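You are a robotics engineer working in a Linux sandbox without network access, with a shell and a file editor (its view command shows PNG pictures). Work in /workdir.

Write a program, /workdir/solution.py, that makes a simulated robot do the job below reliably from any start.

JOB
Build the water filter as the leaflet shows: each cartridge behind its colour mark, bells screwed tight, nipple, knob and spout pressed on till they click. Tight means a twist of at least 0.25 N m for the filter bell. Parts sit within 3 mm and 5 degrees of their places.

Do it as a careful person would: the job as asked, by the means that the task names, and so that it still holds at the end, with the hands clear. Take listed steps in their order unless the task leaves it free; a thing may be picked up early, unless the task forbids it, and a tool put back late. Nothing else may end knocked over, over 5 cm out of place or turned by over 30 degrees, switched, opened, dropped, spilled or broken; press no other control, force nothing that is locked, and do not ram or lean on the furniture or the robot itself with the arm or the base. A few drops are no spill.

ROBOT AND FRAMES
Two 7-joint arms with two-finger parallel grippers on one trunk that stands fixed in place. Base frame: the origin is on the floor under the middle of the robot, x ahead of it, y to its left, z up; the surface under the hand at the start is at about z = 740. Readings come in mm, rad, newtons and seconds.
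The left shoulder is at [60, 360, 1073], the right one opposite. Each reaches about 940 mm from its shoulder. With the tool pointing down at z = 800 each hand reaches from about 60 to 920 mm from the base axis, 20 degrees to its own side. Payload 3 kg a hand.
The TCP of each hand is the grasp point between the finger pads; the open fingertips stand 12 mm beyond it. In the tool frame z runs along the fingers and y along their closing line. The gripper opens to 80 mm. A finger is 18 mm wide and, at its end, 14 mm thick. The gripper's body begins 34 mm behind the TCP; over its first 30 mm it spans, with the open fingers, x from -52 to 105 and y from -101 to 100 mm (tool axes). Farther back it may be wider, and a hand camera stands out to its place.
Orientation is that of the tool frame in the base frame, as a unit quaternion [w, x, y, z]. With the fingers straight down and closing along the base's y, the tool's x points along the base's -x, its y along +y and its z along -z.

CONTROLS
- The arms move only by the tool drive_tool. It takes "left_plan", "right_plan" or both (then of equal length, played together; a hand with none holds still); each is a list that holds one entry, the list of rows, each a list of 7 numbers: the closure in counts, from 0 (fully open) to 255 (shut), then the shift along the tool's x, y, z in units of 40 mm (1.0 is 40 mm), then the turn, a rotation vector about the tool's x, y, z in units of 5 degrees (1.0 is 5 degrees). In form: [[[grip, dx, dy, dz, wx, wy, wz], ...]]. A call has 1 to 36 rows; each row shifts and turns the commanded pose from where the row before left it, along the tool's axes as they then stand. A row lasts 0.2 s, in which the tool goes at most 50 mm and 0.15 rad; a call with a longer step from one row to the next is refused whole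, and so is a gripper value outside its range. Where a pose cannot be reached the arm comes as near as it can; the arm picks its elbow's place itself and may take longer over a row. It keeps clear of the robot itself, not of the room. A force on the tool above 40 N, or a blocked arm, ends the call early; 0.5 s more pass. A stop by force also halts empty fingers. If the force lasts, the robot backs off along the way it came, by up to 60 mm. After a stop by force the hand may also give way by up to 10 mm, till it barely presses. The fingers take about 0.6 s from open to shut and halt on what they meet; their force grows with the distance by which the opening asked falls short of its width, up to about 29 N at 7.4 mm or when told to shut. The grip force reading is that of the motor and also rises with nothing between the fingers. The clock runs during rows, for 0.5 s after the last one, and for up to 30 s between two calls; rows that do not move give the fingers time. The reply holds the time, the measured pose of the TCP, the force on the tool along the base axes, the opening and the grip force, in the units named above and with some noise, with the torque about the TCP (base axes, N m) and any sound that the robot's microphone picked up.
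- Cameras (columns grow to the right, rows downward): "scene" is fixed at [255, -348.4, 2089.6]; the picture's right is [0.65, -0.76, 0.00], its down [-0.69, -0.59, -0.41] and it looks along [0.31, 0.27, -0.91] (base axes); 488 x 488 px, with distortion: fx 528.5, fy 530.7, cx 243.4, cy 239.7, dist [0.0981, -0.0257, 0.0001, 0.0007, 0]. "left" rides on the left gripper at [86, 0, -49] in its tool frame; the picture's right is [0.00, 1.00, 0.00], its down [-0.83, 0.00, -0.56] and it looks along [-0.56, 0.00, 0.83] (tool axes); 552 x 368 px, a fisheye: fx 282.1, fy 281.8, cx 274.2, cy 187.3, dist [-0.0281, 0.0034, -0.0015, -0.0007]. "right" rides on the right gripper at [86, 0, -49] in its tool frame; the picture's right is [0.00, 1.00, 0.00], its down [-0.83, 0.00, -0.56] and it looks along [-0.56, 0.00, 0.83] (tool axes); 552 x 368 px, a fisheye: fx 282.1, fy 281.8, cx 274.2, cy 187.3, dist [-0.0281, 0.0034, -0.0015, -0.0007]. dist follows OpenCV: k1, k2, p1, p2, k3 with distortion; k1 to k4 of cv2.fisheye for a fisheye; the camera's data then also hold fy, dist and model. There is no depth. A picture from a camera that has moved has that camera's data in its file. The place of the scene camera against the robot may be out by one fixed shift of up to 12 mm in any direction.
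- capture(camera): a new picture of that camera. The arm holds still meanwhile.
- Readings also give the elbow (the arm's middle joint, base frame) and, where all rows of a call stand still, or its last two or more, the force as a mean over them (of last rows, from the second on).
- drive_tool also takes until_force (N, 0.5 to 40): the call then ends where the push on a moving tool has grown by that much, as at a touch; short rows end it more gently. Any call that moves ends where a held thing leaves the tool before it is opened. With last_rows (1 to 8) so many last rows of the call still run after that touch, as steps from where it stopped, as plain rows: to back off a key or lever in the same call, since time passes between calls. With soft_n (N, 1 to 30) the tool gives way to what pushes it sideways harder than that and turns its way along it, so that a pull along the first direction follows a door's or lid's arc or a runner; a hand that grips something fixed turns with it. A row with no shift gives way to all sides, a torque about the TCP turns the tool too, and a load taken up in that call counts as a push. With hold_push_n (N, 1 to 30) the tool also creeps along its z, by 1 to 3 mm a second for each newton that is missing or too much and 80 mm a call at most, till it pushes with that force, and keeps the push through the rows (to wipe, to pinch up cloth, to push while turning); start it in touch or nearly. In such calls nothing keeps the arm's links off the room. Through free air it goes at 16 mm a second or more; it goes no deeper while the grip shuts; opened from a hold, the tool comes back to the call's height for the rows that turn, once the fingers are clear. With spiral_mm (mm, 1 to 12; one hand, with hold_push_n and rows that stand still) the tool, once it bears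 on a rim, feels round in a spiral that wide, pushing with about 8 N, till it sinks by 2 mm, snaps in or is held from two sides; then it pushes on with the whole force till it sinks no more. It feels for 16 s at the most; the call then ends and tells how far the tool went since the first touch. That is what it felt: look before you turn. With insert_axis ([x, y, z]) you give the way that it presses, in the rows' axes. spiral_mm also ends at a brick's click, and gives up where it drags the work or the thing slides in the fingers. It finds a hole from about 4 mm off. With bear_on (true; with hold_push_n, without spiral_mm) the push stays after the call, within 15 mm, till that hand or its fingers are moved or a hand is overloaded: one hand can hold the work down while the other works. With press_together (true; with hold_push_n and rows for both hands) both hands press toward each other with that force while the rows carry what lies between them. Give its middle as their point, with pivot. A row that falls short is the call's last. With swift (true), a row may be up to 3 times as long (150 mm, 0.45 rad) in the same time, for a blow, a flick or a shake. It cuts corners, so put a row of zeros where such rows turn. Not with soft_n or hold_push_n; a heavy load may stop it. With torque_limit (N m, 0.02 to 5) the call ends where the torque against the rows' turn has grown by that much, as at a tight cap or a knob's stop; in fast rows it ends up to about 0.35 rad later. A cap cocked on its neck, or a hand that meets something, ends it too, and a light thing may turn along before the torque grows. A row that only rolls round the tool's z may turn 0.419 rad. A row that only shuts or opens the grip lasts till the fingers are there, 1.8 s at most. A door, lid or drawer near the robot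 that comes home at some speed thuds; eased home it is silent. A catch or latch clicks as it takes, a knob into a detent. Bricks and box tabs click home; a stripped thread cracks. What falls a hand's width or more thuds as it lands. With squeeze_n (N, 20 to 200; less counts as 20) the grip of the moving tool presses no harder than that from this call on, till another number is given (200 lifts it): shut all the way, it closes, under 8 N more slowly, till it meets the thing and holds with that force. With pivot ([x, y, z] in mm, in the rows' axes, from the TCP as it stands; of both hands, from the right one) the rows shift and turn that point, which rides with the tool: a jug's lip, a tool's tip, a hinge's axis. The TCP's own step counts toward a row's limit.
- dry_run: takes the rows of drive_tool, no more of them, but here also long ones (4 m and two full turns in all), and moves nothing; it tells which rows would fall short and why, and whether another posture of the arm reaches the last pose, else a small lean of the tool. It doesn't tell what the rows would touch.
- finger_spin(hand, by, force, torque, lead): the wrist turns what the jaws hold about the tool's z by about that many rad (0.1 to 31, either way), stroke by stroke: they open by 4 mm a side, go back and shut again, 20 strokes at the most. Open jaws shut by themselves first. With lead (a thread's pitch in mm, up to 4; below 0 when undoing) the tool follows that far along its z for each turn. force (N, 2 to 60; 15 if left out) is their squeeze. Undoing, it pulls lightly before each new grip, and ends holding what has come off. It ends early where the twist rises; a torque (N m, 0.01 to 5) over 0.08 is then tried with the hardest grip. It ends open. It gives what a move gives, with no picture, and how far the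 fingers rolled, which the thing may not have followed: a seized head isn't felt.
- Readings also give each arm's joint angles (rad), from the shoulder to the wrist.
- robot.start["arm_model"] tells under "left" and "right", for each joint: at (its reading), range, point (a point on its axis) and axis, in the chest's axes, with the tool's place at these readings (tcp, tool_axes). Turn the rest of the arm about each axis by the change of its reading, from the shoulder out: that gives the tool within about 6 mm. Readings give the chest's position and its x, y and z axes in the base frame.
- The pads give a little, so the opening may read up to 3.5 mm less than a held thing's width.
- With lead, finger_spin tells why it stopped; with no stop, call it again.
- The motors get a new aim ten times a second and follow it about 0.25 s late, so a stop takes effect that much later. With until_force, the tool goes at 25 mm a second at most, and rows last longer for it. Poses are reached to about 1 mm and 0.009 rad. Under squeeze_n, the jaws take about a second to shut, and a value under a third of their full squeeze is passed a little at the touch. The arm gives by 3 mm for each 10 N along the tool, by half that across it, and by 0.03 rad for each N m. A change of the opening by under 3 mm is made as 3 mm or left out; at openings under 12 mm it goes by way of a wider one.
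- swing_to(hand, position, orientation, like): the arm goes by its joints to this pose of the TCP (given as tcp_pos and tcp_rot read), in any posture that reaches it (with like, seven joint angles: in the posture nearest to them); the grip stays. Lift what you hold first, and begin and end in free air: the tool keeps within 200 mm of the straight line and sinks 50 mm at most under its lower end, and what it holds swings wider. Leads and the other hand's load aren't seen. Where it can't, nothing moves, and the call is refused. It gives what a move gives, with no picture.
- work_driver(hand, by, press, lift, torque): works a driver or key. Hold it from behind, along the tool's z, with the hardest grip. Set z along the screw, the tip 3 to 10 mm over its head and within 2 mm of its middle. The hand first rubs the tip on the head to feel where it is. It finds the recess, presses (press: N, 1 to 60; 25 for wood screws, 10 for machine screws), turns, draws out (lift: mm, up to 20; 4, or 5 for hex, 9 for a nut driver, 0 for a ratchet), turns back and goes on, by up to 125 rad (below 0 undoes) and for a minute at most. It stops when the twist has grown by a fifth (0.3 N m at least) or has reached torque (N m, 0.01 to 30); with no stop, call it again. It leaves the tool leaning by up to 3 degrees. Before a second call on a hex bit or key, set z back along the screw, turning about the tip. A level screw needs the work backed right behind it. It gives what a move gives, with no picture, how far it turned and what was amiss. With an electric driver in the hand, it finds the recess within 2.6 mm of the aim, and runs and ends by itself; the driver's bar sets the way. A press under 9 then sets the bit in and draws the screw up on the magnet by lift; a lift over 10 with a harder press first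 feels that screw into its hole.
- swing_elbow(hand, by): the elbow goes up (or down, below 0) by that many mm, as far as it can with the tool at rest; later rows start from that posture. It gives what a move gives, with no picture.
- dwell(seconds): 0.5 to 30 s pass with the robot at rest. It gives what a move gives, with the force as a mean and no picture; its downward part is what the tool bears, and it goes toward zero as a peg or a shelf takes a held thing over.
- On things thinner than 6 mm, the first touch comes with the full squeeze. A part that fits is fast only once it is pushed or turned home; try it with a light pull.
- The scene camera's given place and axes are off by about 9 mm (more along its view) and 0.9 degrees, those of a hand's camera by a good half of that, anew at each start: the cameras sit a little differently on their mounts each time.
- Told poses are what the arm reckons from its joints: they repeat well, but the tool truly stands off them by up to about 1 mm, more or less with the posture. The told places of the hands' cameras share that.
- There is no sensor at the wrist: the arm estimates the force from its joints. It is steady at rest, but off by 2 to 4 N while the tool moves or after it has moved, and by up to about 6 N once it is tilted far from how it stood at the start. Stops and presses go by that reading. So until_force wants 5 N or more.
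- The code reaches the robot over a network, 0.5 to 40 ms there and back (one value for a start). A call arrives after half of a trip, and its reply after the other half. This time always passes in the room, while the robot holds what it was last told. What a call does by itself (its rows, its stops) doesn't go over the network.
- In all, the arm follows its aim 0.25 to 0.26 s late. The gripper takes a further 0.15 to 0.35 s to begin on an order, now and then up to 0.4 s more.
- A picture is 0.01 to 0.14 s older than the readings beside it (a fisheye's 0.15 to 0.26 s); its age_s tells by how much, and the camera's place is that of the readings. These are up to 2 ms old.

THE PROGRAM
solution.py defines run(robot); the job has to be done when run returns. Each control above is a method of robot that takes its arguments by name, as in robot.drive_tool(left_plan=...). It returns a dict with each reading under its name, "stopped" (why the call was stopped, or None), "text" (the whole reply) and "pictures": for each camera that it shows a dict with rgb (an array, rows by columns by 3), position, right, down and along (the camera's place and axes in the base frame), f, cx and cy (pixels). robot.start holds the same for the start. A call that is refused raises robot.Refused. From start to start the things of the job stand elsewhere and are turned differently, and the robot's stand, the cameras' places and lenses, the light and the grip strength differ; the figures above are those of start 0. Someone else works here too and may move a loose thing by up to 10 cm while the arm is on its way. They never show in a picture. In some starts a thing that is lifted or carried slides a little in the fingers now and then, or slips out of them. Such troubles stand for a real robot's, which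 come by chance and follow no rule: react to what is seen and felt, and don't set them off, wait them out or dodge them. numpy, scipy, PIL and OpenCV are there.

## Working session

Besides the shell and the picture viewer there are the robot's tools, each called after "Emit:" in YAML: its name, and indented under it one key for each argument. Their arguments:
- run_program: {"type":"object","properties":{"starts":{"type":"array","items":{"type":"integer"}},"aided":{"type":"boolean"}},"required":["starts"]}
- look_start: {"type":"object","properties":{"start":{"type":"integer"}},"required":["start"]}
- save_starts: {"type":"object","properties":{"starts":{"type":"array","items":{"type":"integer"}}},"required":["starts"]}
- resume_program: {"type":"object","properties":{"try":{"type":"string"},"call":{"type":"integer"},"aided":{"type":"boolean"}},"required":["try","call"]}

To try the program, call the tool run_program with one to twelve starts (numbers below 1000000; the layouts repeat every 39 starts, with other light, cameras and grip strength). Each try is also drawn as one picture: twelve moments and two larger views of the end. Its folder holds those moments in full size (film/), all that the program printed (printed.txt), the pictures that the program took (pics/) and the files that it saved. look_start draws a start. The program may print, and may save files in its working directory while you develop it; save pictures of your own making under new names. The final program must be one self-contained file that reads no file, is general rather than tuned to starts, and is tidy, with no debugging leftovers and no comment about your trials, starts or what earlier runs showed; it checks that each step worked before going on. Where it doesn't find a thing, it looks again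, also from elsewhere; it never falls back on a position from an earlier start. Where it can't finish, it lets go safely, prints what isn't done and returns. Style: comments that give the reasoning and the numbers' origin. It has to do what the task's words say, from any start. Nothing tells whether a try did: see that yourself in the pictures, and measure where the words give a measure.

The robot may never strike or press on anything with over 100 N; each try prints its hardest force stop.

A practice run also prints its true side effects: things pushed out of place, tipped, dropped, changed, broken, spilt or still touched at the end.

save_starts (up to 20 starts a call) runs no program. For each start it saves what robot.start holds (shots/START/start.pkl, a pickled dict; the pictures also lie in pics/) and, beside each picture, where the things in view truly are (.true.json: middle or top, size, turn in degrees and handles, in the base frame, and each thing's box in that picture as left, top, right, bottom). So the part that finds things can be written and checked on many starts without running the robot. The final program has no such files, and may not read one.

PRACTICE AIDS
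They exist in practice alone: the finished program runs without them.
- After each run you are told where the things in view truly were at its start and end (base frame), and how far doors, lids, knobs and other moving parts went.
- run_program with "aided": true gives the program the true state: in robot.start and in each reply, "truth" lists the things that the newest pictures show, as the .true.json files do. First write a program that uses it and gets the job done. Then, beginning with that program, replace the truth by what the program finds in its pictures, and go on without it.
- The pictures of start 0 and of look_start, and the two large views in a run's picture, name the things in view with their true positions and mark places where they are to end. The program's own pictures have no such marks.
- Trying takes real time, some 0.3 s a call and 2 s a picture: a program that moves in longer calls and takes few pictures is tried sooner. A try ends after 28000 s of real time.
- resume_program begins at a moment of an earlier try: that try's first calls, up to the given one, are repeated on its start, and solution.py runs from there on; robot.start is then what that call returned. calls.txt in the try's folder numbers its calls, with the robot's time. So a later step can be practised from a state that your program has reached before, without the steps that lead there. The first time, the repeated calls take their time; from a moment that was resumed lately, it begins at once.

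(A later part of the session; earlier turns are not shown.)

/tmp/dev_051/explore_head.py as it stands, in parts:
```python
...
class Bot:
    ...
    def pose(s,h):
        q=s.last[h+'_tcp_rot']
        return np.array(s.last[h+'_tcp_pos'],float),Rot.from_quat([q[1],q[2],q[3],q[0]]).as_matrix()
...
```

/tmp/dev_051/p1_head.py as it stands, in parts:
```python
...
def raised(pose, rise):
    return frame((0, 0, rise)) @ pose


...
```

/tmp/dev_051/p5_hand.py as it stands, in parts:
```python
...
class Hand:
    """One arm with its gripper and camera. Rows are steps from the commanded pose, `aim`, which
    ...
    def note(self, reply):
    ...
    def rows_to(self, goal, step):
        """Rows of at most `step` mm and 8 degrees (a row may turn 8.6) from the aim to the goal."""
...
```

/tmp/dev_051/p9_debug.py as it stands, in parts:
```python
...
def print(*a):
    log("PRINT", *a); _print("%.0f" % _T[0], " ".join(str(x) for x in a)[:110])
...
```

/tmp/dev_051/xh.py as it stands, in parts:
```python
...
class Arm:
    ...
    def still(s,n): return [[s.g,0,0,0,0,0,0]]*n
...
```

Emit:
run_program:
  starts: [1100,1101,1102,1103,1104,1105,1106,1107,1108,1109,1110,1111]

```text
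start 1100: the program ran to its end; ended at 862 s after 415 calls; force stops 0; side effects: none; picture: runs/051_start1100/film.png
truly, at the start (base frame, mm): filter base middle [682.0, 72.0, 769.0], turned -86.0 degrees; seal ring middle [662.0, 491.0, 754.0], turned -102.0 degrees; sediment cartridge middle [828.0, 365.0, 792.0], turned -102.0 degrees; seal ring middle [644.0, 404.0, 754.0], turned -102.0 degrees; carbon cartridge middle [810.0, 279.0, 792.0], turned -102.0 degrees; seal ring middle [626.0, 318.0, 754.0], turned -102.0 degrees; ceramic cartridge middle [846.0, 451.0, 792.0], turned -102.0 degrees; filter bell middle [810.0, -139.0, 804.0], turned -89.0 degrees; filter bell middle [811.0, -227.0, 804.0], turned -89.0 degrees; filter bell middle [813.0, -315.0, 804.0], turned -89.0 degrees; hose nipple middle [725.0, 316.0, 770.0], turned -102.0 degrees; swan spout middle [657.0, -281.0, 817.0], turned 1.0 degrees; tap knob middle [635.0, -160.0, 755.0], turned -89.0 degrees; aluminium tray middle [740.0, 384.0, 749.0], turned -102.0 degrees; baking tray middle [726.0, -228.0, 749.0], turned -89.0 degrees
truly, at the end (base frame, mm): filter base middle [683.0, 72.0, 769.0], turned -87.0 degrees; seal ring middle [711.0, -12.0, 776.0], turned -122.0 degrees; sediment cartridge middle [702.0, 159.0, 822.0], turned -127.0 degrees; seal ring middle [707.0, 74.0, 776.0], turned -121.0 degrees; carbon cartridge middle [706.0, 73.0, 822.0], turned -141.0 degrees; seal ring middle [703.0, 159.0, 776.0], turned -110.0 degrees; ceramic cartridge middle [711.0, -12.0, 822.0], turned -149.0 degrees; filter bell middle [711.0, -13.0, 838.0], turned -84.0 degrees; filter bell middle [702.0, 159.0, 838.0], turned -90.0 degrees; filter bell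 middle [707.0, 73.0, 838.0], turned -68.0 degrees; hose nipple middle [634.0, 182.0, 800.0], turned -115.0 degrees; swan spout middle [617.0, -43.0, 848.0], turned -88.0 degrees; tap knob middle [642.0, 27.0, 791.0], turned -150.0 degrees; aluminium tray middle [740.0, 384.0, 749.0], turned -102.0 degrees; baking tray middle [726.0, -228.0, 749.0], turned -89.0 degrees
The filter is built.

start 1101: the program ran to its end; ended at 849 s after 413 calls; force stops 0; side effects: none; picture: runs/051_start1101/film.png
truly, at the start (base frame, mm): filter base middle [710.0, -70.0, 769.0], turned -90.0 degrees; seal ring middle [662.0, 341.0, 754.0], turned -102.0 degrees; sediment cartridge middle [828.0, 215.0, 792.0], turned -102.0 degrees; seal ring middle [644.0, 254.0, 754.0], turned -102.0 degrees; carbon cartridge middle [810.0, 129.0, 792.0], turned -102.0 degrees; seal ring middle [626.0, 168.0, 754.0], turned -102.0 degrees; ceramic cartridge middle [846.0, 301.0, 792.0], turned -102.0 degrees; filter bell middle [821.0, -284.0, 804.0], turned -92.0 degrees; filter bell middle [818.0, -372.0, 804.0], turned -92.0 degrees; filter bell middle [814.0, -460.0, 804.0], turned -92.0 degrees; hose nipple middle [725.0, 166.0, 770.0], turned -102.0 degrees; swan spout middle [660.0, -417.0, 817.0], turned -3.0 degrees; tap knob middle [646.0, -294.0, 755.0], turned -92.0 degrees; baking tray middle [733.0, -368.0, 749.0], turned -92.0 degrees; aluminium tray middle [740.0, 234.0, 749.0], turned -102.0 degrees
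truly, at the end (base frame, mm): filter base middle [709.0, -69.0, 769.0], turned -91.0 degrees; seal ring middle [732.0, -155.0, 776.0], turned -129.0 degrees; sediment cartridge middle [735.0, 17.0, 822.0], turned -119.0 degrees; seal ring middle [735.0, 17.0, 776.0], turned -120.0 degrees; carbon cartridge middle [733.0, -69.0, 822.0], turned -99.0 degrees; seal ring middle [733.0, -69.0, 776.0], turned -125.0 degrees; ceramic cartridge middle [732.0, -155.0, 822.0], turned -113.0 degrees; filter bell middle [732.0, -155.0, 838.0], turned -77.0 degrees; filter bell middle [735.0, 17.0, 838.0], turned -92.0 degrees; filter bell middle [733.0, -69.0, 838.0], turned -61.0 degrees; hose nipple middle [669.0, 44.0, 800.0], turned -114.0 degrees; swan spout middle [635.0, -179.0, 848.0], turned -91.0 degrees; tap knob middle [665.0, -111.0, 791.0], turned -51.0 degrees; baking tray middle [733.0, -368.0, 749.0], turned -92.0 degrees; aluminium tray middle [740.0, 234.0, 749.0], turned -102.0 degrees
The filter is built.

start 1102: the program ran to its end; ended at 874 s after 421 calls; force stops 0; side effects: none; picture: runs/051_start1102/film.png
truly, at the start (base frame, mm): filter base middle [660.0, -128.0, 769.0], turned -91.0 degrees; seal ring middle [585.0, 294.0, 754.0], turned -99.0 degrees; sediment cartridge middle [758.0, 178.0, 792.0], turned -99.0 degrees; seal ring middle [572.0, 207.0, 754.0], turned -99.0 degrees; carbon cartridge middle [744.0, 91.0, 792.0], turned -99.0 degrees; seal ring middle [558.0, 120.0, 754.0], turned -99.0 degrees; ceramic cartridge middle [771.0, 265.0, 792.0], turned -99.0 degrees; filter bell middle [757.0, -340.0, 804.0], turned -90.0 degrees; filter bell middle [757.0, -428.0, 804.0], turned -90.0 degrees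; filter bell middle [757.0, -516.0, 804.0], turned -90.0 degrees; hose nipple middle [658.0, 123.0, 770.0], turned -99.0 degrees; swan spout middle [601.0, -480.0, 817.0], turned 0.0 degrees; tap knob middle [582.0, -358.0, 755.0], turned -90.0 degrees; aluminium tray middle [669.0, 192.0, 749.0], turned -99.0 degrees; baking tray middle [672.0, -428.0, 749.0], turned -90.0 degrees; yellow t-shirt middle [810.0, 483.0, 766.0], its own corners (two of the hem, then the upper outer ends) [[775.0, 500.0, 742.0], [761.0, 481.0, 742.0], [809.0, 397.0, 741.0], [723.0, 580.0, 741.0]], the middle of its top edge [820.0, 537.0, 741.0], 24% lying open
truly, at the end (base frame, mm): filter base middle [662.0, -130.0, 769.0], turned -92.0 degrees; seal ring middle [683.0, -217.0, 776.0], turned -136.0 degrees; sediment cartridge middle [689.0, -46.0, 822.0], turned -118.0 degrees; seal ring middle [689.0, -46.0, 776.0], turned -131.0 degrees; carbon cartridge middle [685.0, -131.0, 822.0], turned -107.0 degrees; seal ring middle [685.0, -131.0, 776.0], turned -128.0 degrees; ceramic cartridge middle [682.0, -217.0, 822.0], turned -121.0 degrees; filter bell middle [682.0, -217.0, 838.0], turned -74.0 degrees; filter bell middle [689.0, -46.0, 838.0], turned -44.0 degrees; filter bell middle [686.0, -131.0, 838.0], turned -60.0 degrees; hose nipple middle [623.0, -17.0, 800.0], turned -110.0 degrees; swan spout middle [585.0, -239.0, 848.0], turned -93.0 degrees; tap knob middle [617.0, -172.0, 791.0], turned -81.0 degrees; baking tray middle [672.0, -428.0, 749.0], turned -90.0 degrees; aluminium tray middle [669.0, 192.0, 749.0], turned -99.0 degrees
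The filter is built.

start 1103: the program ran to its end; ended at 857 s after 413 calls; force stops 0; side effects: none; picture: runs/051_start1103/film.png
truly, at the start (base frame, mm): filter base middle [645.0, -26.0, 769.0], turned -89.0 degrees; seal ring middle [612.0, 390.0, 754.0], turned -102.0 degrees; sediment cartridge middle [778.0, 265.0, 792.0], turned -102.0 degrees; seal ring middle [594.0, 304.0, 754.0], turned -102.0 degrees; carbon cartridge middle [760.0, 179.0, 792.0], turned -102.0 degrees; seal ring middle [576.0, 218.0, 754.0], turned -102.0 degrees; ceramic cartridge middle [796.0, 351.0, 792.0], turned -102.0 degrees; filter bell middle [753.0, -259.0, 804.0], turned -93.0 degrees; filter bell middle [748.0, -347.0, 804.0], turned -93.0 degrees; filter bell middle [744.0, -435.0, 804.0], turned -93.0 degrees; hose nipple middle [675.0, 216.0, 770.0], turned -102.0 degrees; swan spout middle [591.0, -391.0, 817.0], turned -3.0 degrees; tap knob middle [577.0, -269.0, 755.0], turned -93.0 degrees; aluminium tray middle [690.0, 284.0, 749.0], turned -102.0 degrees; baking tray middle [664.0, -343.0, 749.0], turned -93.0 degrees
truly, at the end (base frame, mm): filter base middle [646.0, -26.0, 769.0], turned -90.0 degrees; seal ring middle [670.0, -111.0, 776.0], turned -127.0 degrees; sediment cartridge middle [669.0, 60.0, 822.0], turned -122.0 degrees; seal ring middle [669.0, 61.0, 776.0], turned -131.0 degrees; carbon cartridge middle [670.0, -26.0, 822.0], turned -100.0 degrees; seal ring middle [669.0, -26.0, 776.0], turned -130.0 degrees; ceramic cartridge middle [670.0, -111.0, 822.0], turned -150.0 degrees; filter bell middle [670.0, -112.0, 838.0], turned -82.0 degrees; filter bell middle [669.0, 60.0, 838.0], turned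 -89.0 degrees; filter bell middle [670.0, -26.0, 838.0], turned -68.0 degrees; hose nipple middle [602.0, 86.0, 800.0], turned -116.0 degrees; swan spout middle [574.0, -138.0, 848.0], turned -90.0 degrees; tap knob middle [603.0, -69.0, 791.0], turned -75.0 degrees; baking tray middle [664.0, -343.0, 749.0], turned -93.0 degrees; aluminium tray middle [690.0, 284.0, 749.0], turned -102.0 degrees
The filter is built.

start 1104: the program ran to its end; ended at 869 s after 414 calls; force stops 0; side effects: none; picture: runs/051_start1104/film.png
truly, at the start (base frame, mm): filter base middle [737.0, -81.0, 769.0], turned -89.0 degrees; seal ring middle [635.0, 337.0, 754.0], turned -91.0 degrees; sediment cartridge middle [821.0, 244.0, 792.0], turned -91.0 degrees; seal ring middle [633.0, 249.0, 754.0], turned -91.0 degrees; carbon cartridge middle [819.0, 156.0, 792.0], turned -91.0 degrees; seal ring middle [631.0, 161.0, 754.0], turned -91.0 degrees; ceramic cartridge middle [823.0, 332.0, 792.0], turned -91.0 degrees; filter bell middle [796.0, -298.0, 804.0], turned -83.0 degrees; filter bell middle [808.0, -385.0, 804.0], turned -83.0 degrees; filter bell middle [819.0, -472.0, 804.0], turned -83.0 degrees; hose nipple middle [729.0, 177.0, 770.0], turned -91.0 degrees; swan spout middle [661.0, -456.0, 817.0], turned 7.0 degrees; tap knob middle [625.0, -338.0, 755.0], turned -83.0 degrees; aluminium tray middle [731.0, 247.0, 749.0], turned -91.0 degrees; baking tray middle [723.0, -396.0, 749.0], turned -83.0 degrees
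truly, at the end (base frame, mm): filter base middle [738.0, -81.0, 769.0], turned -91.0 degrees; seal ring middle [762.0, -81.0, 776.0], turned -127.0 degrees; sediment cartridge middle [764.0, 5.0, 822.0], turned -112.0 degrees; seal ring middle [763.0, 5.0, 776.0], turned -120.0 degrees; carbon cartridge middle [762.0, -81.0, 822.0], turned -95.0 degrees; seal ring middle [761.0, -167.0, 776.0], turned -91.0 degrees; ceramic cartridge middle [761.0, -167.0, 822.0], turned -113.0 degrees; filter bell middle [760.0, -167.0, 838.0], turned -68.0 degrees; filter bell middle [762.0, -81.0, 838.0], turned -37.0 degrees; filter bell middle [764.0, 5.0, 838.0], turned -42.0 degrees; hose nipple middle [697.0, 32.0, 800.0], turned -103.0 degrees; swan spout middle [664.0, -191.0, 848.0], turned -91.0 degrees; tap knob middle [694.0, -123.0, 791.0], turned -79.0 degrees; baking tray middle [723.0, -396.0, 749.0], turned -83.0 degrees; aluminium tray middle [731.0, 247.0, 749.0], turned -91.0 degrees
The filter is built.

start 1105: the program ran to its end; ended at 857 s after 417 calls; force stops 0; side effects: none; picture: runs/051_start1105/film.png
truly, at the start (base frame, mm): filter base middle [761.0, 17.0, 769.0], turned -89.0 degrees; seal ring middle [673.0, 449.0, 754.0], turned -93.0 degrees; sediment cartridge middle [856.0, 350.0, 792.0], turned -93.0 degrees; seal ring middle [668.0, 361.0, 754.0], turned -93.0 degrees; carbon cartridge middle [851.0, 262.0, 792.0], turned -93.0 degrees; seal ring middle [663.0, 273.0, 754.0], turned -93.0 degrees; ceramic cartridge middle [861.0, 438.0, 792.0], turned -93.0 degrees; filter bell middle [843.0, -207.0, 804.0], turned -84.0 degrees; filter bell middle [852.0, -295.0, 804.0], turned -84.0 degrees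; filter bell middle [861.0, -382.0, 804.0], turned -84.0 degrees; hose nipple middle [762.0, 286.0, 770.0], turned -93.0 degrees; swan spout middle [703.0, -362.0, 817.0], turned 6.0 degrees; tap knob middle [671.0, -243.0, 755.0], turned -84.0 degrees; aluminium tray middle [766.0, 356.0, 749.0], turned -93.0 degrees; baking tray middle [768.0, -304.0, 749.0], turned -84.0 degrees
truly, at the end (base frame, mm): filter base middle [762.0, 17.0, 769.0], turned -91.0 degrees; seal ring middle [784.0, -68.0, 776.0], turned -113.0 degrees; sediment cartridge middle [786.0, 103.0, 822.0], turned -119.0 degrees; seal ring middle [786.0, 102.0, 776.0], turned -121.0 degrees; carbon cartridge middle [785.0, 17.0, 822.0], turned -88.0 degrees; seal ring middle [786.0, 17.0, 776.0], turned -114.0 degrees; ceramic cartridge middle [785.0, -69.0, 822.0], turned -105.0 degrees; filter bell middle [785.0, -69.0, 838.0], turned -74.0 degrees; filter bell middle [787.0, 103.0, 838.0], turned -25.0 degrees; filter bell middle [786.0, 17.0, 838.0], turned -56.0 degrees; hose nipple middle [720.0, 130.0, 800.0], turned -106.0 degrees; swan spout middle [688.0, -94.0, 848.0], turned -91.0 degrees; tap knob middle [718.0, -25.0, 791.0], turned -78.0 degrees; aluminium tray middle [766.0, 356.0, 749.0], turned -93.0 degrees; baking tray middle [768.0, -304.0, 749.0], turned -84.0 degrees
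The filter is built.

start 1106: the program ran to its end; ended at 196 s after 117 calls; force stops 0; side effects: filter seal on the floor; picture: runs/051_start1106/film.png
truly, at the start (base frame, mm): filter base middle [666.0, -32.0, 769.0], turned -91.0 degrees; seal ring middle [612.0, 390.0, 754.0], turned -102.0 degrees; sediment cartridge middle [778.0, 265.0, 792.0], turned -102.0 degrees; seal ring middle [594.0, 304.0, 754.0], turned -102.0 degrees; carbon cartridge middle [760.0, 179.0, 792.0], turned -102.0 degrees; seal ring middle [576.0, 218.0, 754.0], turned -102.0 degrees; ceramic cartridge middle [796.0, 351.0, 792.0], turned -102.0 degrees; filter bell middle [763.0, -238.0, 804.0], turned -89.0 degrees; filter bell middle [765.0, -326.0, 804.0], turned -89.0 degrees; filter bell middle [768.0, -414.0, 804.0], turned -89.0 degrees; hose nipple middle [675.0, 216.0, 770.0], turned -102.0 degrees; swan spout middle [612.0, -381.0, 817.0], turned 1.0 degrees; tap knob middle [589.0, -260.0, 755.0], turned -89.0 degrees; aluminium tray middle [690.0, 284.0, 749.0], turned -102.0 degrees; baking tray middle [680.0, -328.0, 749.0], turned -89.0 degrees
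truly, at the end (base frame, mm): filter base middle [504.0, 379.0, 777.0], turned -72.0 degrees; seal ring middle [63.0, -1280.0, 2.0], turned 127.0 degrees; sediment cartridge middle [778.0, 265.0, 792.0], turned -102.0 degrees; seal ring middle [594.0, 305.0, 754.0], turned -104.0 degrees; carbon cartridge middle [760.0, 179.0, 792.0], turned -102.0 degrees; seal ring middle [553.0, 304.0, 790.0], turned -107.0 degrees; ceramic cartridge middle [796.0, 351.0, 792.0], turned -102.0 degrees; filter bell middle [763.0, -238.0, 804.0], turned -89.0 degrees; filter bell middle [765.0, -326.0, 804.0], turned -89.0 degrees; filter bell middle [768.0, -414.0, 804.0], turned -89.0 degrees; hose nipple middle [675.0, 216.0, 770.0], turned -102.0 degrees; swan spout middle [612.0, -381.0, 817.0], turned 1.0 degrees; tap knob middle [589.0, -260.0, 755.0], turned -89.0 degrees; baking tray middle [680.0, -328.0, 749.0], turned -89.0 degrees; aluminium tray middle [690.0, 284.0, 749.0], turned -102.0 degrees
seal ring 2: the base is not where it was
seal ring 2: the base is not in view
seal ring 2: the base is not in view
seal ring 2: the base is not in view
seal ring 2: the base is not in view
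seal ring 2: the base is not in view
Not done: seal ring 2, seal ring 1, cartridge 3, cartridge 2, cartridge 1, setting on bell 1, screwing bell 1 tight, setting on bell 2, screwing bell 2 tight, setting on bell 3, screwing bell 3 tight, nipple, knob, spout

start 1107: the program ran to its end; ended at 857 s after 416 calls; force stops 0; side effects: none; picture: runs/051_start1107/film.png
truly, at the start (base frame, mm): filter base middle [640.0, -27.0, 769.0], turned -95.0 degrees; seal ring middle [612.0, 390.0, 754.0], turned -102.0 degrees; sediment cartridge middle [778.0, 265.0, 792.0], turned -102.0 degrees; seal ring middle [594.0, 304.0, 754.0], turned -102.0 degrees; carbon cartridge middle [760.0, 179.0, 792.0], turned -102.0 degrees; seal ring middle [576.0, 218.0, 754.0], turned -102.0 degrees; ceramic cartridge middle [796.0, 351.0, 792.0], turned -102.0 degrees; filter bell middle [766.0, -270.0, 804.0], turned -96.0 degrees; filter bell middle [756.0, -357.0, 804.0], turned -96.0 degrees; filter bell middle [746.0, -445.0, 804.0], turned -96.0 degrees; hose nipple middle [675.0, 215.0, 770.0], turned -102.0 degrees; swan spout middle [596.0, -392.0, 817.0], turned -6.0 degrees; tap knob middle [590.0, -268.0, 755.0], turned -96.0 degrees; aluminium tray middle [690.0, 284.0, 749.0], turned -102.0 degrees; baking tray middle [671.0, -348.0, 749.0], turned -96.0 degrees
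truly, at the end (base frame, mm): filter base middle [641.0, -27.0, 769.0], turned -97.0 degrees; seal ring middle [654.0, -115.0, 776.0], turned -133.0 degrees; sediment cartridge middle [674.0, 55.0, 822.0], turned -127.0 degrees; seal ring middle [675.0, 55.0, 776.0], turned -128.0 degrees; carbon cartridge middle [664.0, -30.0, 822.0], turned -96.0 degrees; seal ring middle [664.0, -30.0, 776.0], turned -124.0 degrees; ceramic cartridge middle [654.0, -115.0, 822.0], turned -156.0 degrees; filter bell middle [664.0, -30.0, 838.0], turned -81.0 degrees; filter bell middle [675.0, 55.0, 838.0], turned -88.0 degrees; filter bell middle [654.0, -116.0, 838.0], turned -73.0 degrees; hose nipple middle [611.0, 89.0, 800.0], turned -115.0 degrees; swan spout middle [556.0, -129.0, 848.0], turned -98.0 degrees; tap knob middle [593.0, -65.0, 791.0], turned -87.0 degrees; baking tray middle [671.0, -348.0, 749.0], turned -96.0 degrees; aluminium tray middle [690.0, 284.0, 749.0], turned -102.0 degrees
The filter is built.

start 1108: the program ran to its end; ended at 837 s after 414 calls; force stops 0; side effects: none; picture: runs/051_start1108/film.png
truly, at the start (base frame, mm): filter base middle [649.0, -24.0, 769.0], turned -91.0 degrees; seal ring middle [602.0, 393.0, 754.0], turned -100.0 degrees; sediment cartridge middle [772.0, 275.0, 792.0], turned -100.0 degrees; seal ring middle [587.0, 306.0, 754.0], turned -100.0 degrees; carbon cartridge middle [758.0, 188.0, 792.0], turned -100.0 degrees; seal ring middle [573.0, 219.0, 754.0], turned -100.0 degrees; ceramic cartridge middle [787.0, 362.0, 792.0], turned -100.0 degrees; filter bell middle [742.0, -246.0, 804.0], turned -86.0 degrees; filter bell middle [748.0, -333.0, 804.0], turned -86.0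 degrees; filter bell middle [754.0, -421.0, 804.0], turned -86.0 degrees; hose nipple middle [672.0, 221.0, 770.0], turned -100.0 degrees; swan spout middle [597.0, -396.0, 817.0], turned 4.0 degrees; tap knob middle [569.0, -276.0, 755.0], turned -86.0 degrees; aluminium tray middle [684.0, 290.0, 749.0], turned -100.0 degrees; baking tray middle [664.0, -339.0, 749.0], turned -86.0 degrees
truly, at the end (base frame, mm): filter base middle [649.0, -25.0, 769.0], turned -93.0 degrees; seal ring middle [673.0, -26.0, 776.0], turned -125.0 degrees; sediment cartridge middle [677.0, 59.0, 822.0], turned -125.0 degrees; seal ring middle [677.0, 59.0, 776.0], turned -124.0 degrees; carbon cartridge middle [672.0, -27.0, 822.0], turned -100.0 degrees; seal ring middle [668.0, -112.0, 776.0], turned -123.0 degrees; ceramic cartridge middle [668.0, -112.0, 822.0], turned -154.0 degrees; filter bell middle [668.0, -113.0, 838.0], turned -75.0 degrees; filter bell middle [678.0, 59.0, 838.0], turned -35.0 degrees; filter bell middle [673.0, -27.0, 838.0], turned -59.0 degrees; hose nipple middle [612.0, 89.0, 800.0], turned -112.0 degrees; swan spout middle [571.0, -133.0, 848.0], turned -93.0 degrees; tap knob middle [604.0, -66.0, 791.0], turned -81.0 degrees; baking tray middle [664.0, -339.0, 749.0], turned -86.0 degrees; aluminium tray middle [684.0, 290.0, 749.0], turned -100.0 degrees
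The filter is built.

start 1109: the program ran to its end; ended at 883 s after 420 calls; force stops 0; side effects: none; picture: runs/051_start1109/film.png
truly, at the start (base frame, mm): filter base middle [726.0, 22.0, 769.0], turned -94.0 degrees; seal ring middle [655.0, 451.0, 754.0], turned -96.0 degrees; sediment cartridge middle [833.0, 345.0, 792.0], turned -96.0 degrees; seal ring middle [646.0, 363.0, 754.0], turned -96.0 degrees; carbon cartridge middle [824.0, 257.0, 792.0], turned -96.0 degrees; seal ring middle [637.0, 276.0, 754.0], turned -96.0 degrees; ceramic cartridge middle [842.0, 432.0, 792.0], turned -96.0 degrees; filter bell middle [806.0, -196.0, 804.0], turned -86.0 degrees; filter bell middle [812.0, -284.0, 804.0], turned -86.0 degrees; filter bell middle [818.0, -372.0, 804.0], turned -86.0 degrees; hose nipple middle [737.0, 284.0, 770.0], turned -96.0 degrees; swan spout middle [661.0, -347.0, 817.0], turned 4.0 degrees; tap knob middle [632.0, -227.0, 755.0], turned -86.0 degrees
truly, at the end (base frame, mm): filter base middle [727.0, 21.0, 769.0], turned -94.0 degrees; seal ring middle [744.0, -66.0, 776.0], turned -132.0 degrees; sediment cartridge middle [757.0, 105.0, 822.0], turned -125.0 degrees; seal ring middle [752.0, 19.0, 776.0], turned -116.0 degrees; carbon cartridge middle [751.0, 20.0, 822.0], turned -95.0 degrees; seal ring middle [757.0, 105.0, 776.0], turned -111.0 degrees; ceramic cartridge middle [745.0, -66.0, 822.0], turned -148.0 degrees; filter bell middle [744.0, -67.0, 838.0], turned -83.0 degrees; filter bell middle [757.0, 105.0, 838.0], turned -99.0 degrees; filter bell middle [751.0, 19.0, 838.0], turned -62.0 degrees; hose nipple middle [692.0, 136.0, 800.0], turned -109.0 degrees; swan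 spout middle [647.0, -85.0, 848.0], turned -94.0 degrees; tap knob middle [681.0, -19.0, 791.0], turned -80.0 degrees; aluminium tray middle [744.0, 354.0, 749.0], turned -96.0 degrees; baking tray middle [727.0, -290.0, 749.0], turned -86.0 degrees
The filter is built.

start 1110: the program ran to its end; ended at 867 s after 424 calls; force stops 0; side effects: none; picture: runs/051_start1110/film.png
truly, at the start (base frame, mm): filter base middle [710.0, 80.0, 769.0], turned -90.0 degrees; seal ring middle [662.0, 490.0, 754.0], turned -102.0 degrees; sediment cartridge middle [828.0, 365.0, 792.0], turned -102.0 degrees; seal ring middle [644.0, 404.0, 754.0], turned -102.0 degrees; carbon cartridge middle [810.0, 279.0, 792.0], turned -102.0 degrees; seal ring middle [626.0, 318.0, 754.0], turned -102.0 degrees; ceramic cartridge middle [846.0, 451.0, 792.0], turned -102.0 degrees; filter bell middle [808.0, -171.0, 804.0], turned -96.0 degrees; filter bell middle [800.0, -259.0, 804.0], turned -96.0 degrees; filter bell middle [791.0, -347.0, 804.0], turned -96.0 degrees; hose nipple middle [725.0, 315.0, 770.0], turned -102.0 degrees; swan spout middle [640.0, -295.0, 817.0], turned -6.0 degrees; tap knob middle [632.0, -172.0, 755.0], turned -96.0 degrees; baking tray middle [715.0, -251.0, 749.0], turned -96.0 degrees; aluminium tray middle [740.0, 384.0, 749.0], turned -102.0 degrees; filter leaflet middle [1006.0, 55.0, 873.0], turned -90.0 degrees
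truly, at the end (base frame, mm): filter base middle [709.0, 80.0, 769.0], turned -92.0 degrees; seal ring middle [731.0, -6.0, 776.0], turned -115.0 degrees; sediment cartridge middle [735.0, 165.0, 822.0], turned -130.0 degrees; seal ring middle [734.0, 80.0, 776.0], turned -124.0 degrees; carbon cartridge middle [733.0, 79.0, 822.0], turned -144.0 degrees; seal ring middle [736.0, 166.0, 776.0], turned -107.0 degrees; ceramic cartridge middle [731.0, -6.0, 822.0], turned -144.0 degrees; filter bell middle [731.0, -7.0, 838.0], turned -92.0 degrees; filter bell middle [736.0, 165.0, 838.0], turned -104.0 degrees; filter bell middle [733.0, 79.0, 838.0], turned -69.0 degrees; hose nipple middle [670.0, 193.0, 800.0], turned -114.0 degrees; swan spout middle [634.0, -29.0, 848.0], turned -93.0 degrees; tap knob middle [665.0, 38.0, 791.0], turned -80.0 degrees; aluminium tray middle [740.0, 384.0, 749.0], turned -102.0 degrees; baking tray middle [715.0, -251.0, 749.0], turned -96.0 degrees
The filter is built.

start 1111: the program ran to its end; ended at 860 s after 418 calls; force stops 0; side effects: none; picture: runs/051_start1111/film.png
truly, at the start (base frame, mm): filter base middle [716.0, -27.0, 769.0], turned -92.0 degrees; seal ring middle [662.0, 391.0, 754.0], turned -102.0 degrees; sediment cartridge middle [828.0, 265.0, 792.0], turned -102.0 degrees; seal ring middle [644.0, 304.0, 754.0], turned -102.0 degrees; carbon cartridge middle [810.0, 179.0, 792.0], turned -102.0 degrees; seal ring middle [626.0, 218.0, 754.0], turned -102.0 degrees; ceramic cartridge middle [846.0, 351.0, 792.0], turned -102.0 degrees; filter bell middle [805.0, -252.0, 804.0], turned -86.0 degrees; filter bell middle [811.0, -340.0, 804.0], turned -86.0 degrees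; filter bell middle [818.0, -427.0, 804.0], turned -86.0 degrees; hose nipple middle [725.0, 216.0, 770.0], turned -102.0 degrees; swan spout middle [660.0, -403.0, 817.0], turned 4.0 degrees; tap knob middle [632.0, -283.0, 755.0], turned -86.0 degrees; aluminium tray middle [740.0, 284.0, 749.0], turned -102.0 degrees; baking tray middle [727.0, -346.0, 749.0], turned -86.0 degrees
truly, at the end (base frame, mm): filter base middle [716.0, -26.0, 769.0], turned -93.0 degrees; seal ring middle [735.0, -113.0, 776.0], turned -123.0 degrees; sediment cartridge middle [744.0, 58.0, 822.0], turned -124.0 degrees; seal ring middle [744.0, 59.0, 776.0], turned -129.0 degrees; carbon cartridge middle [740.0, -28.0, 822.0], turned -94.0 degrees; seal ring middle [740.0, -28.0, 776.0], turned -118.0 degrees; ceramic cartridge middle [735.0, -113.0, 822.0], turned -158.0 degrees; filter bell middle [735.0, -113.0, 838.0], turned -76.0 degrees; filter bell middle [744.0, 58.0, 838.0], turned -39.0 degrees; filter bell middle [739.0, -28.0, 838.0], turned -63.0 degrees; hose nipple middle [679.0, 88.0, 800.0], turned -113.0 degrees; swan spout middle [638.0, -134.0, 848.0], turned -94.0 degrees; tap knob middle [670.0, -67.0, 791.0], turned -83.0 degrees; baking tray middle [726.0, -346.0, 749.0], turned -86.0 degrees; aluminium tray middle [739.0, 285.0, 749.0], turned -102.0 degrees
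The filter is built.
```

View /workdir/runs/051_start1106/film.png

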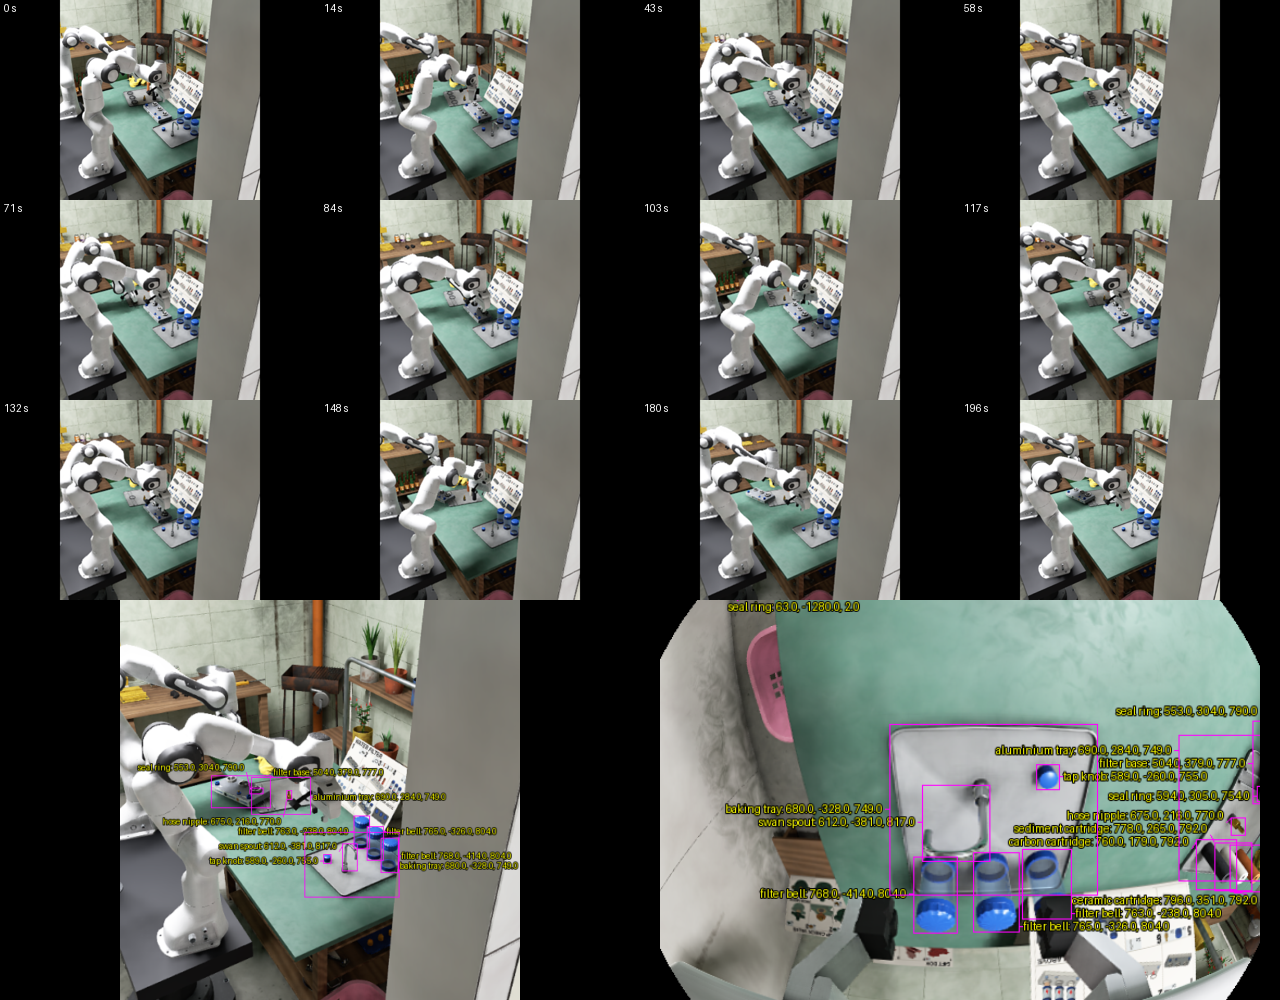

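```bash
cd /workdir/runs/051_start1106; ls . pics film; cut -c1-230 calls.txt | sed -n 25,120p
```

```text
.:
calls.txt
film
film.png
pics
printed.txt
solution.py

film:
00_0s.png
01_14s.png
02_43s.png
03_58s.png
04_71s.png
05_84s.png
06_103s.png
07_117s.png
08_132s.png
09_148s.png
10_180s.png
11_196s.png

pics:
000_left.json
000_left.png
000_right.json
000_right.png
000_scene.json
000_scene.png
003_right.json
003_right.png
006_right.json
006_right.png
008_right.json
008_right.png
011_right.json
011_right.png
013_right.json
013_right.png
015_right.json
015_right.png
019_right.json
019_right.png
021_right.json
021_right.png
025_left.json
025_left.png
027_left.json
027_left.png
030_left.json
030_left.png
032_left.json
032_left.png
035_left.json
035_left.png
037_left.json
037_left.png
041_left.json
041_left.png
043_left.json
043_left.png
047_left.json
047_left.png
055_left.json
055_left.png
057_left.json
057_left.png
065_right.json
065_right.png
075_right.json
075_right.png
080_left.json
080_left.png
082_left.json
082_left.png
086_left.json
086_left.png
094_left.json
094_left.png
096_left.json
096_left.png
104_right.json
104_right.png
108_left.json
108_left.png
111_left.json
111_left.png
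113_left.json
113_left.png
115_left.json
115_left.png
117_left.json
117_left.png
120_left.json
120_left.png
122_left.json
122_left.png
124_left.json
124_left.png
126_left.json
126_left.png
129_left.json
129_left.png
131_left.json
131_left.png
133_left.json
133_left.png
135_left.json
135_left.png
138_left.json
138_left.png
140_left.json
140_left.png
25 43.1 s capture
26 47.6 s drive_tool
27 47.7 s capture
28 51.5 s drive_tool
29 51.5 s capture
30 53.5 s drive_tool
31 53.5 s capture
32 54.8 s drive_tool
33 58.1 s drive_tool
34 58.2 s capture
35 59.7 s drive_tool
36 59.8 s capture
37 62.1 s drive_tool
38 64.5 s drive_tool
39 64.5 s capture
40 65.7 s drive_tool
41 69.4 s drive_tool
42 71.5 s drive_tool
43 73.4 s drive_tool
44 77.1 s drive_tool
45 77.2 s capture
46 80.8 s drive_tool
47 80.8 s capture
48 84.3 s drive_tool
49 85.4 s drive_tool
50 86.8 s drive_tool
51 91.2 s drive_tool
52 93.7 s drive_tool
53 93.8 s capture
54 95.7 s drive_tool
55 97.2 s drive_tool
56 98.3 s drive_tool
57 101.9 s drive_tool
58 103.4 s drive_tool
59 104.8 s drive_tool
60 106.9 s drive_tool
61 106.9 s capture
62 109.8 s drive_tool
63 111.4 s drive_tool
64 112.5 s drive_tool
65 112.6 s capture
66 114.1 s drive_tool
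67 114.2 s capture
68 116.8 s drive_tool
69 119.3 s drive_tool
70 119.3 s capture
71 120.5 s drive_tool
72 124.1 s drive_tool
73 126.1 s drive_tool
74 128.1 s drive_tool
75 132.1 s drive_tool
76 132.2 s capture
77 135.7 s drive_tool
78 135.7 s capture
79 138.9 s drive_tool
80 140.2 s drive_tool
81 141.4 s drive_tool
82 145.5 s drive_tool
83 148.5 s drive_tool
84 148.5 s capture
85 150.2 s drive_tool
86 153.1 s drive_tool
87 155.8 s drive_tool
88 155.9 s capture
89 158.5 s drive_tool
90 158.5 s capture
91 161.1 s drive_tool
92 161.2 s capture
93 163.4 s drive_tool
94 163.5 s capture
95 166.2 s drive_tool
96 166.2 s capture
97 168.7 s drive_tool
98 168.7 s capture
99 171.3 s drive_tool
100 171.3 s capture
101 174.0 s drive_tool
102 174.0 s capture
103 176.6 s drive_tool
104 176.7 s capture
105 179.6 s drive_tool
106 179.6 s capture
107 182.3 s drive_tool
108 182.3 s capture
109 185.1 s drive_tool
110 185.1 s capture
111 187.3 s drive_tool
112 187.3 s capture
113 189.9 s drive_tool
114 190.0 s capture
115 192.4 s drive_tool
116 192.4 s capture
117 196.1 s drive_tool
```

```bash
cd /workdir; python3 - <<'E'
import cv2,numpy as np
R='runs/051_start1106/'
ims=[cv2.imread(R+'pics/'+n+'.png')[::-1,::-1] for n in ('094_left','096_left','104_right','108_left')]
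f=[cv2.imread(R+'film/'+n) for n in ('08_132s.png','09_148s.png')]; print(f[0].shape)
f=[cv2.resize(x,(int(x.shape[1]*736/x.shape[0]),736)) for x in f[1:]]
cv2.imwrite('v/a.png',np.hstack([np.vstack([np.hstack(ims[:2]),np.hstack(ims[2:])])]+f))
E
cat > solution.py <<'E'
import numpy as np, cv2
def run(robot):
    def show(tag, r):
        print(tag, r["time_s"], r["left_tcp_pos"], r["left_tcp_rot"], "F", r.get("left_mean force", r["left_wrist_force"]), "M", r["left_moment"], "o", r["left_opening"], "g", r["left_grasp_force"], r["stopped"],
              [(t["name"][:9], t["centre"], t["tilt"]) for t in r.get("truth", []) if "ring" in t["name"] or "base" in t["name"]])
    show("start", robot.start)
    for c in ("left", "right"):
        r = robot.capture(camera=c); show(c, r)
E
```

```text
(400, 640, 3)
```

View /workdir/v/a.png

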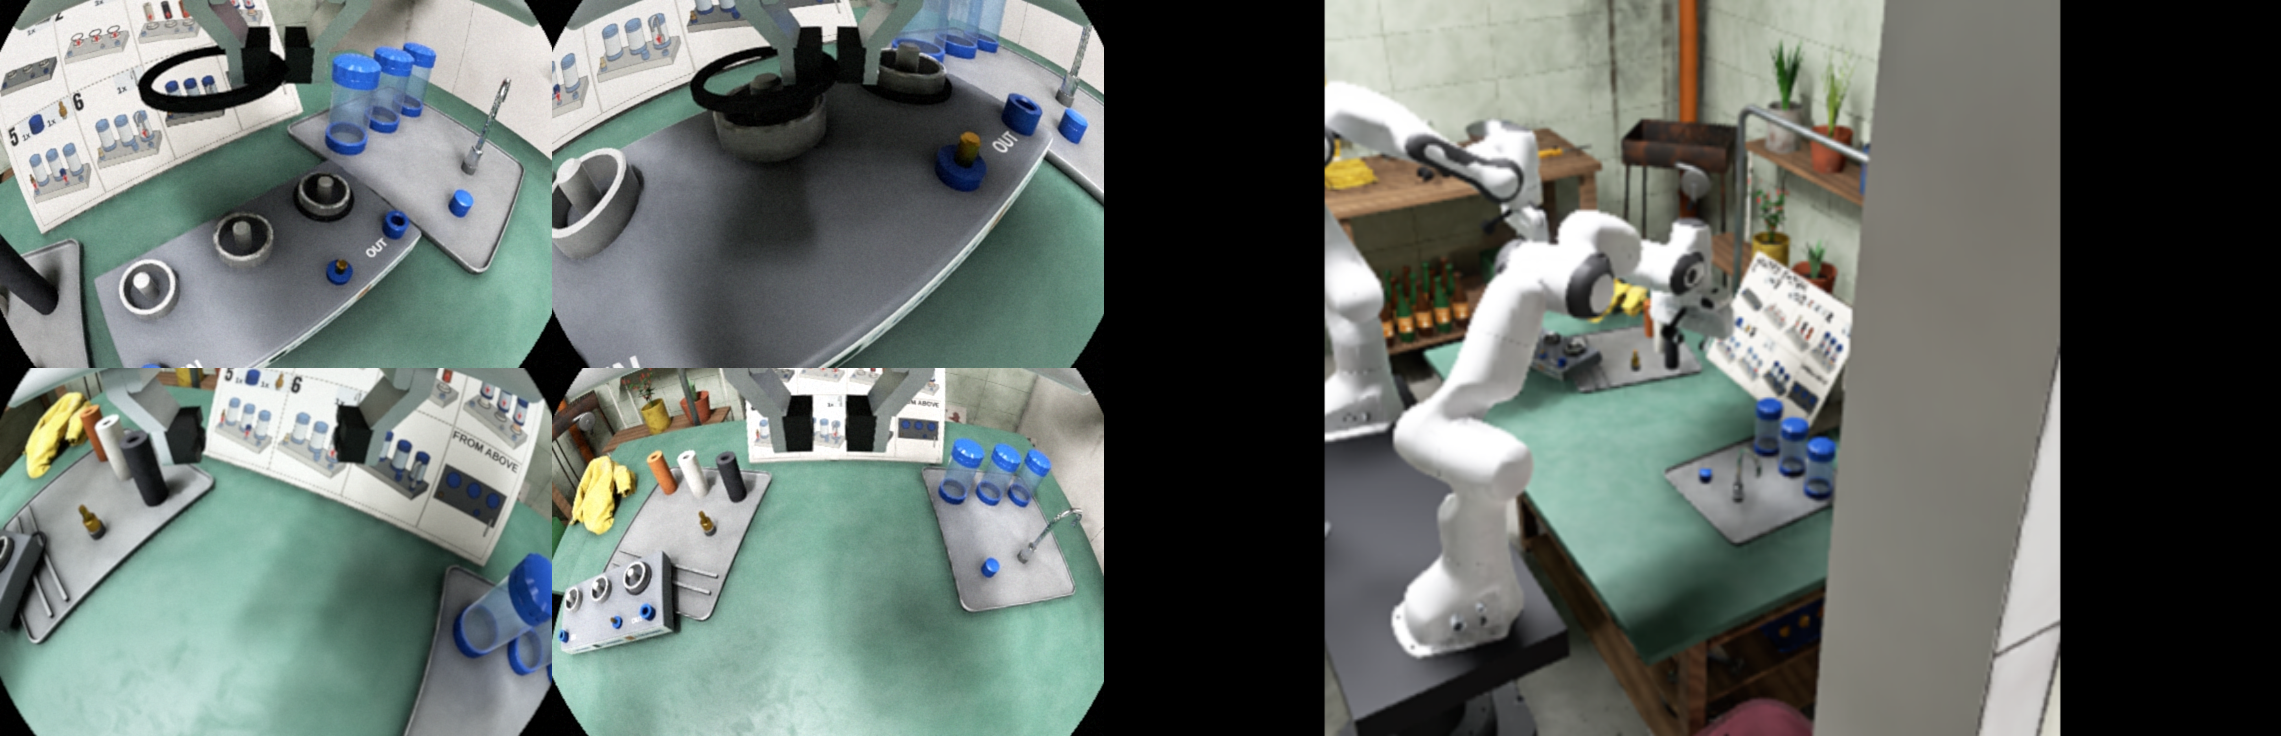

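Emit:
resume_program:
  try: "051_start1106"
  call: 81
  aided: true

```text
start 1106: the program crashed; ended at 141 s after 1 calls; force stops 0; side effects: filter base is still touched; filter seal is still touched; picture: runs/052_start1106/film.png
truly, at the start (base frame, mm): filter base middle [666.0, -32.0, 769.0], turned -91.0 degrees; seal ring middle [612.0, 390.0, 754.0], turned -102.0 degrees; sediment cartridge middle [778.0, 265.0, 792.0], turned -102.0 degrees; seal ring middle [594.0, 304.0, 754.0], turned -102.0 degrees; carbon cartridge middle [760.0, 179.0, 792.0], turned -102.0 degrees; seal ring middle [576.0, 218.0, 754.0], turned -102.0 degrees; ceramic cartridge middle [796.0, 351.0, 792.0], turned -102.0 degrees; filter bell middle [763.0, -238.0, 804.0], turned -89.0 degrees; filter bell middle [765.0, -326.0, 804.0], turned -89.0 degrees; filter bell middle [768.0, -414.0, 804.0], turned -89.0 degrees; hose nipple middle [675.0, 216.0, 770.0], turned -102.0 degrees; swan spout middle [612.0, -381.0, 817.0], turned 1.0 degrees; tap knob middle [589.0, -260.0, 755.0], turned -89.0 degrees; aluminium tray middle [690.0, 284.0, 749.0], turned -102.0 degrees; baking tray middle [680.0, -328.0, 749.0], turned -89.0 degrees
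truly, at the end (base frame, mm): filter base middle [666.0, -32.0, 769.0], turned -91.0 degrees; seal ring middle [691.0, -32.0, 784.0], turned -123.0 degrees; sediment cartridge middle [778.0, 265.0, 792.0], turned -102.0 degrees; seal ring middle [594.0, 304.0, 754.0], turned -102.0 degrees; carbon cartridge middle [760.0, 179.0, 792.0], turned -102.0 degrees; seal ring middle [689.0, -119.0, 776.0], turned -137.0 degrees; ceramic cartridge middle [796.0, 351.0, 792.0], turned -102.0 degrees; filter bell middle [763.0, -238.0, 804.0], turned -89.0 degrees; filter bell middle [765.0, -326.0, 804.0], turned -89.0 degrees; filter bell middle [768.0, -414.0, 804.0], turned -89.0 degrees; hose nipple middle [675.0, 216.0, 770.0], turned -102.0 degrees; swan spout middle [612.0, -381.0, 817.0], turned 1.0 degrees; tap knob middle [589.0, -260.0, 755.0], turned -89.0 degrees; filter leaflet middle [956.0, -34.0, 873.0], turned -90.0 degrees; baking tray middle [680.0, -328.0, 749.0], turned -89.0 degrees; aluminium tray middle [690.0, 284.0, 749.0], turned -102.0 degrees
start 141.4 [673.2, -52.9, 802.9] [0.091, 0.315, 0.944, -0.036] F [0.05, 1.07, 0.87] M [-0.24, 0.23, 0.27] o 11.9 g 0.1 None [('filter ba', [666.0, -32.0, 769.0], 0), ('seal ring', [691.0, -32.0, 784.0], 16), ('seal ring', [594.0, 304.0, 754.0], 0), ('seal ring', [689.0, -119.0, 776.0], 0)]
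Traceback (most recent call last):
  File "solution.py", line 8, in run
    r = robot.capture(camera=c); show(c, r)
                                 ~~~~^^^^^^
  File "solution.py", line 4, in show
    print(tag, r["time_s"], r["left_tcp_pos"], r["left_tcp_rot"], "F", r.get("left_mean force", r["left_wrist_force"]), "M", r["left_moment"], "o", r["left_opening"], "g", r["left_grasp_force"], r["stopped"],
               ~^^^^^^^^^^
KeyError: 'time_s'
```

```bash
cd /workdir; cat > dev/probe1.py <<'E'

np.set_printoptions(suppress=True, precision=1, linewidth=200)
def run(robot):
    h = Hand(robot, "left"); h.closure = round(255 * (1 - 12.5 / 80))
    def show(tag, r):
        print(tag, r.get("time_s"), h.pose[:3, 3], "F", r.get("left_mean force", r.get("left_wrist_force")), "M", r.get("left_moment"), "o", h.opening, "g", r.get("left_grasp_force"), r.get("stopped"),
              [(t["centre"], t["tilt"]) for t in r.get("truth", []) if ("ring" in t["name"] or "base" in t["name"]) and t["centre"][1] < 100])
    show("start", robot.start)
    show("pic", robot.capture(camera="left"))
    for dz in (3, 3, 4, 5, 5, 10, 10):
        r = h.note(robot.drive_tool(left_plan=[h.rows_to(raised(h.aim, dz), 5) + h.still(3)])); r["truth"] = robot.capture(camera="left")["truth"]; show("up", r)
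E
cat dev/p[1-5]_*.py dev/probe1.py > solution.py
```

```text
(no output)
```

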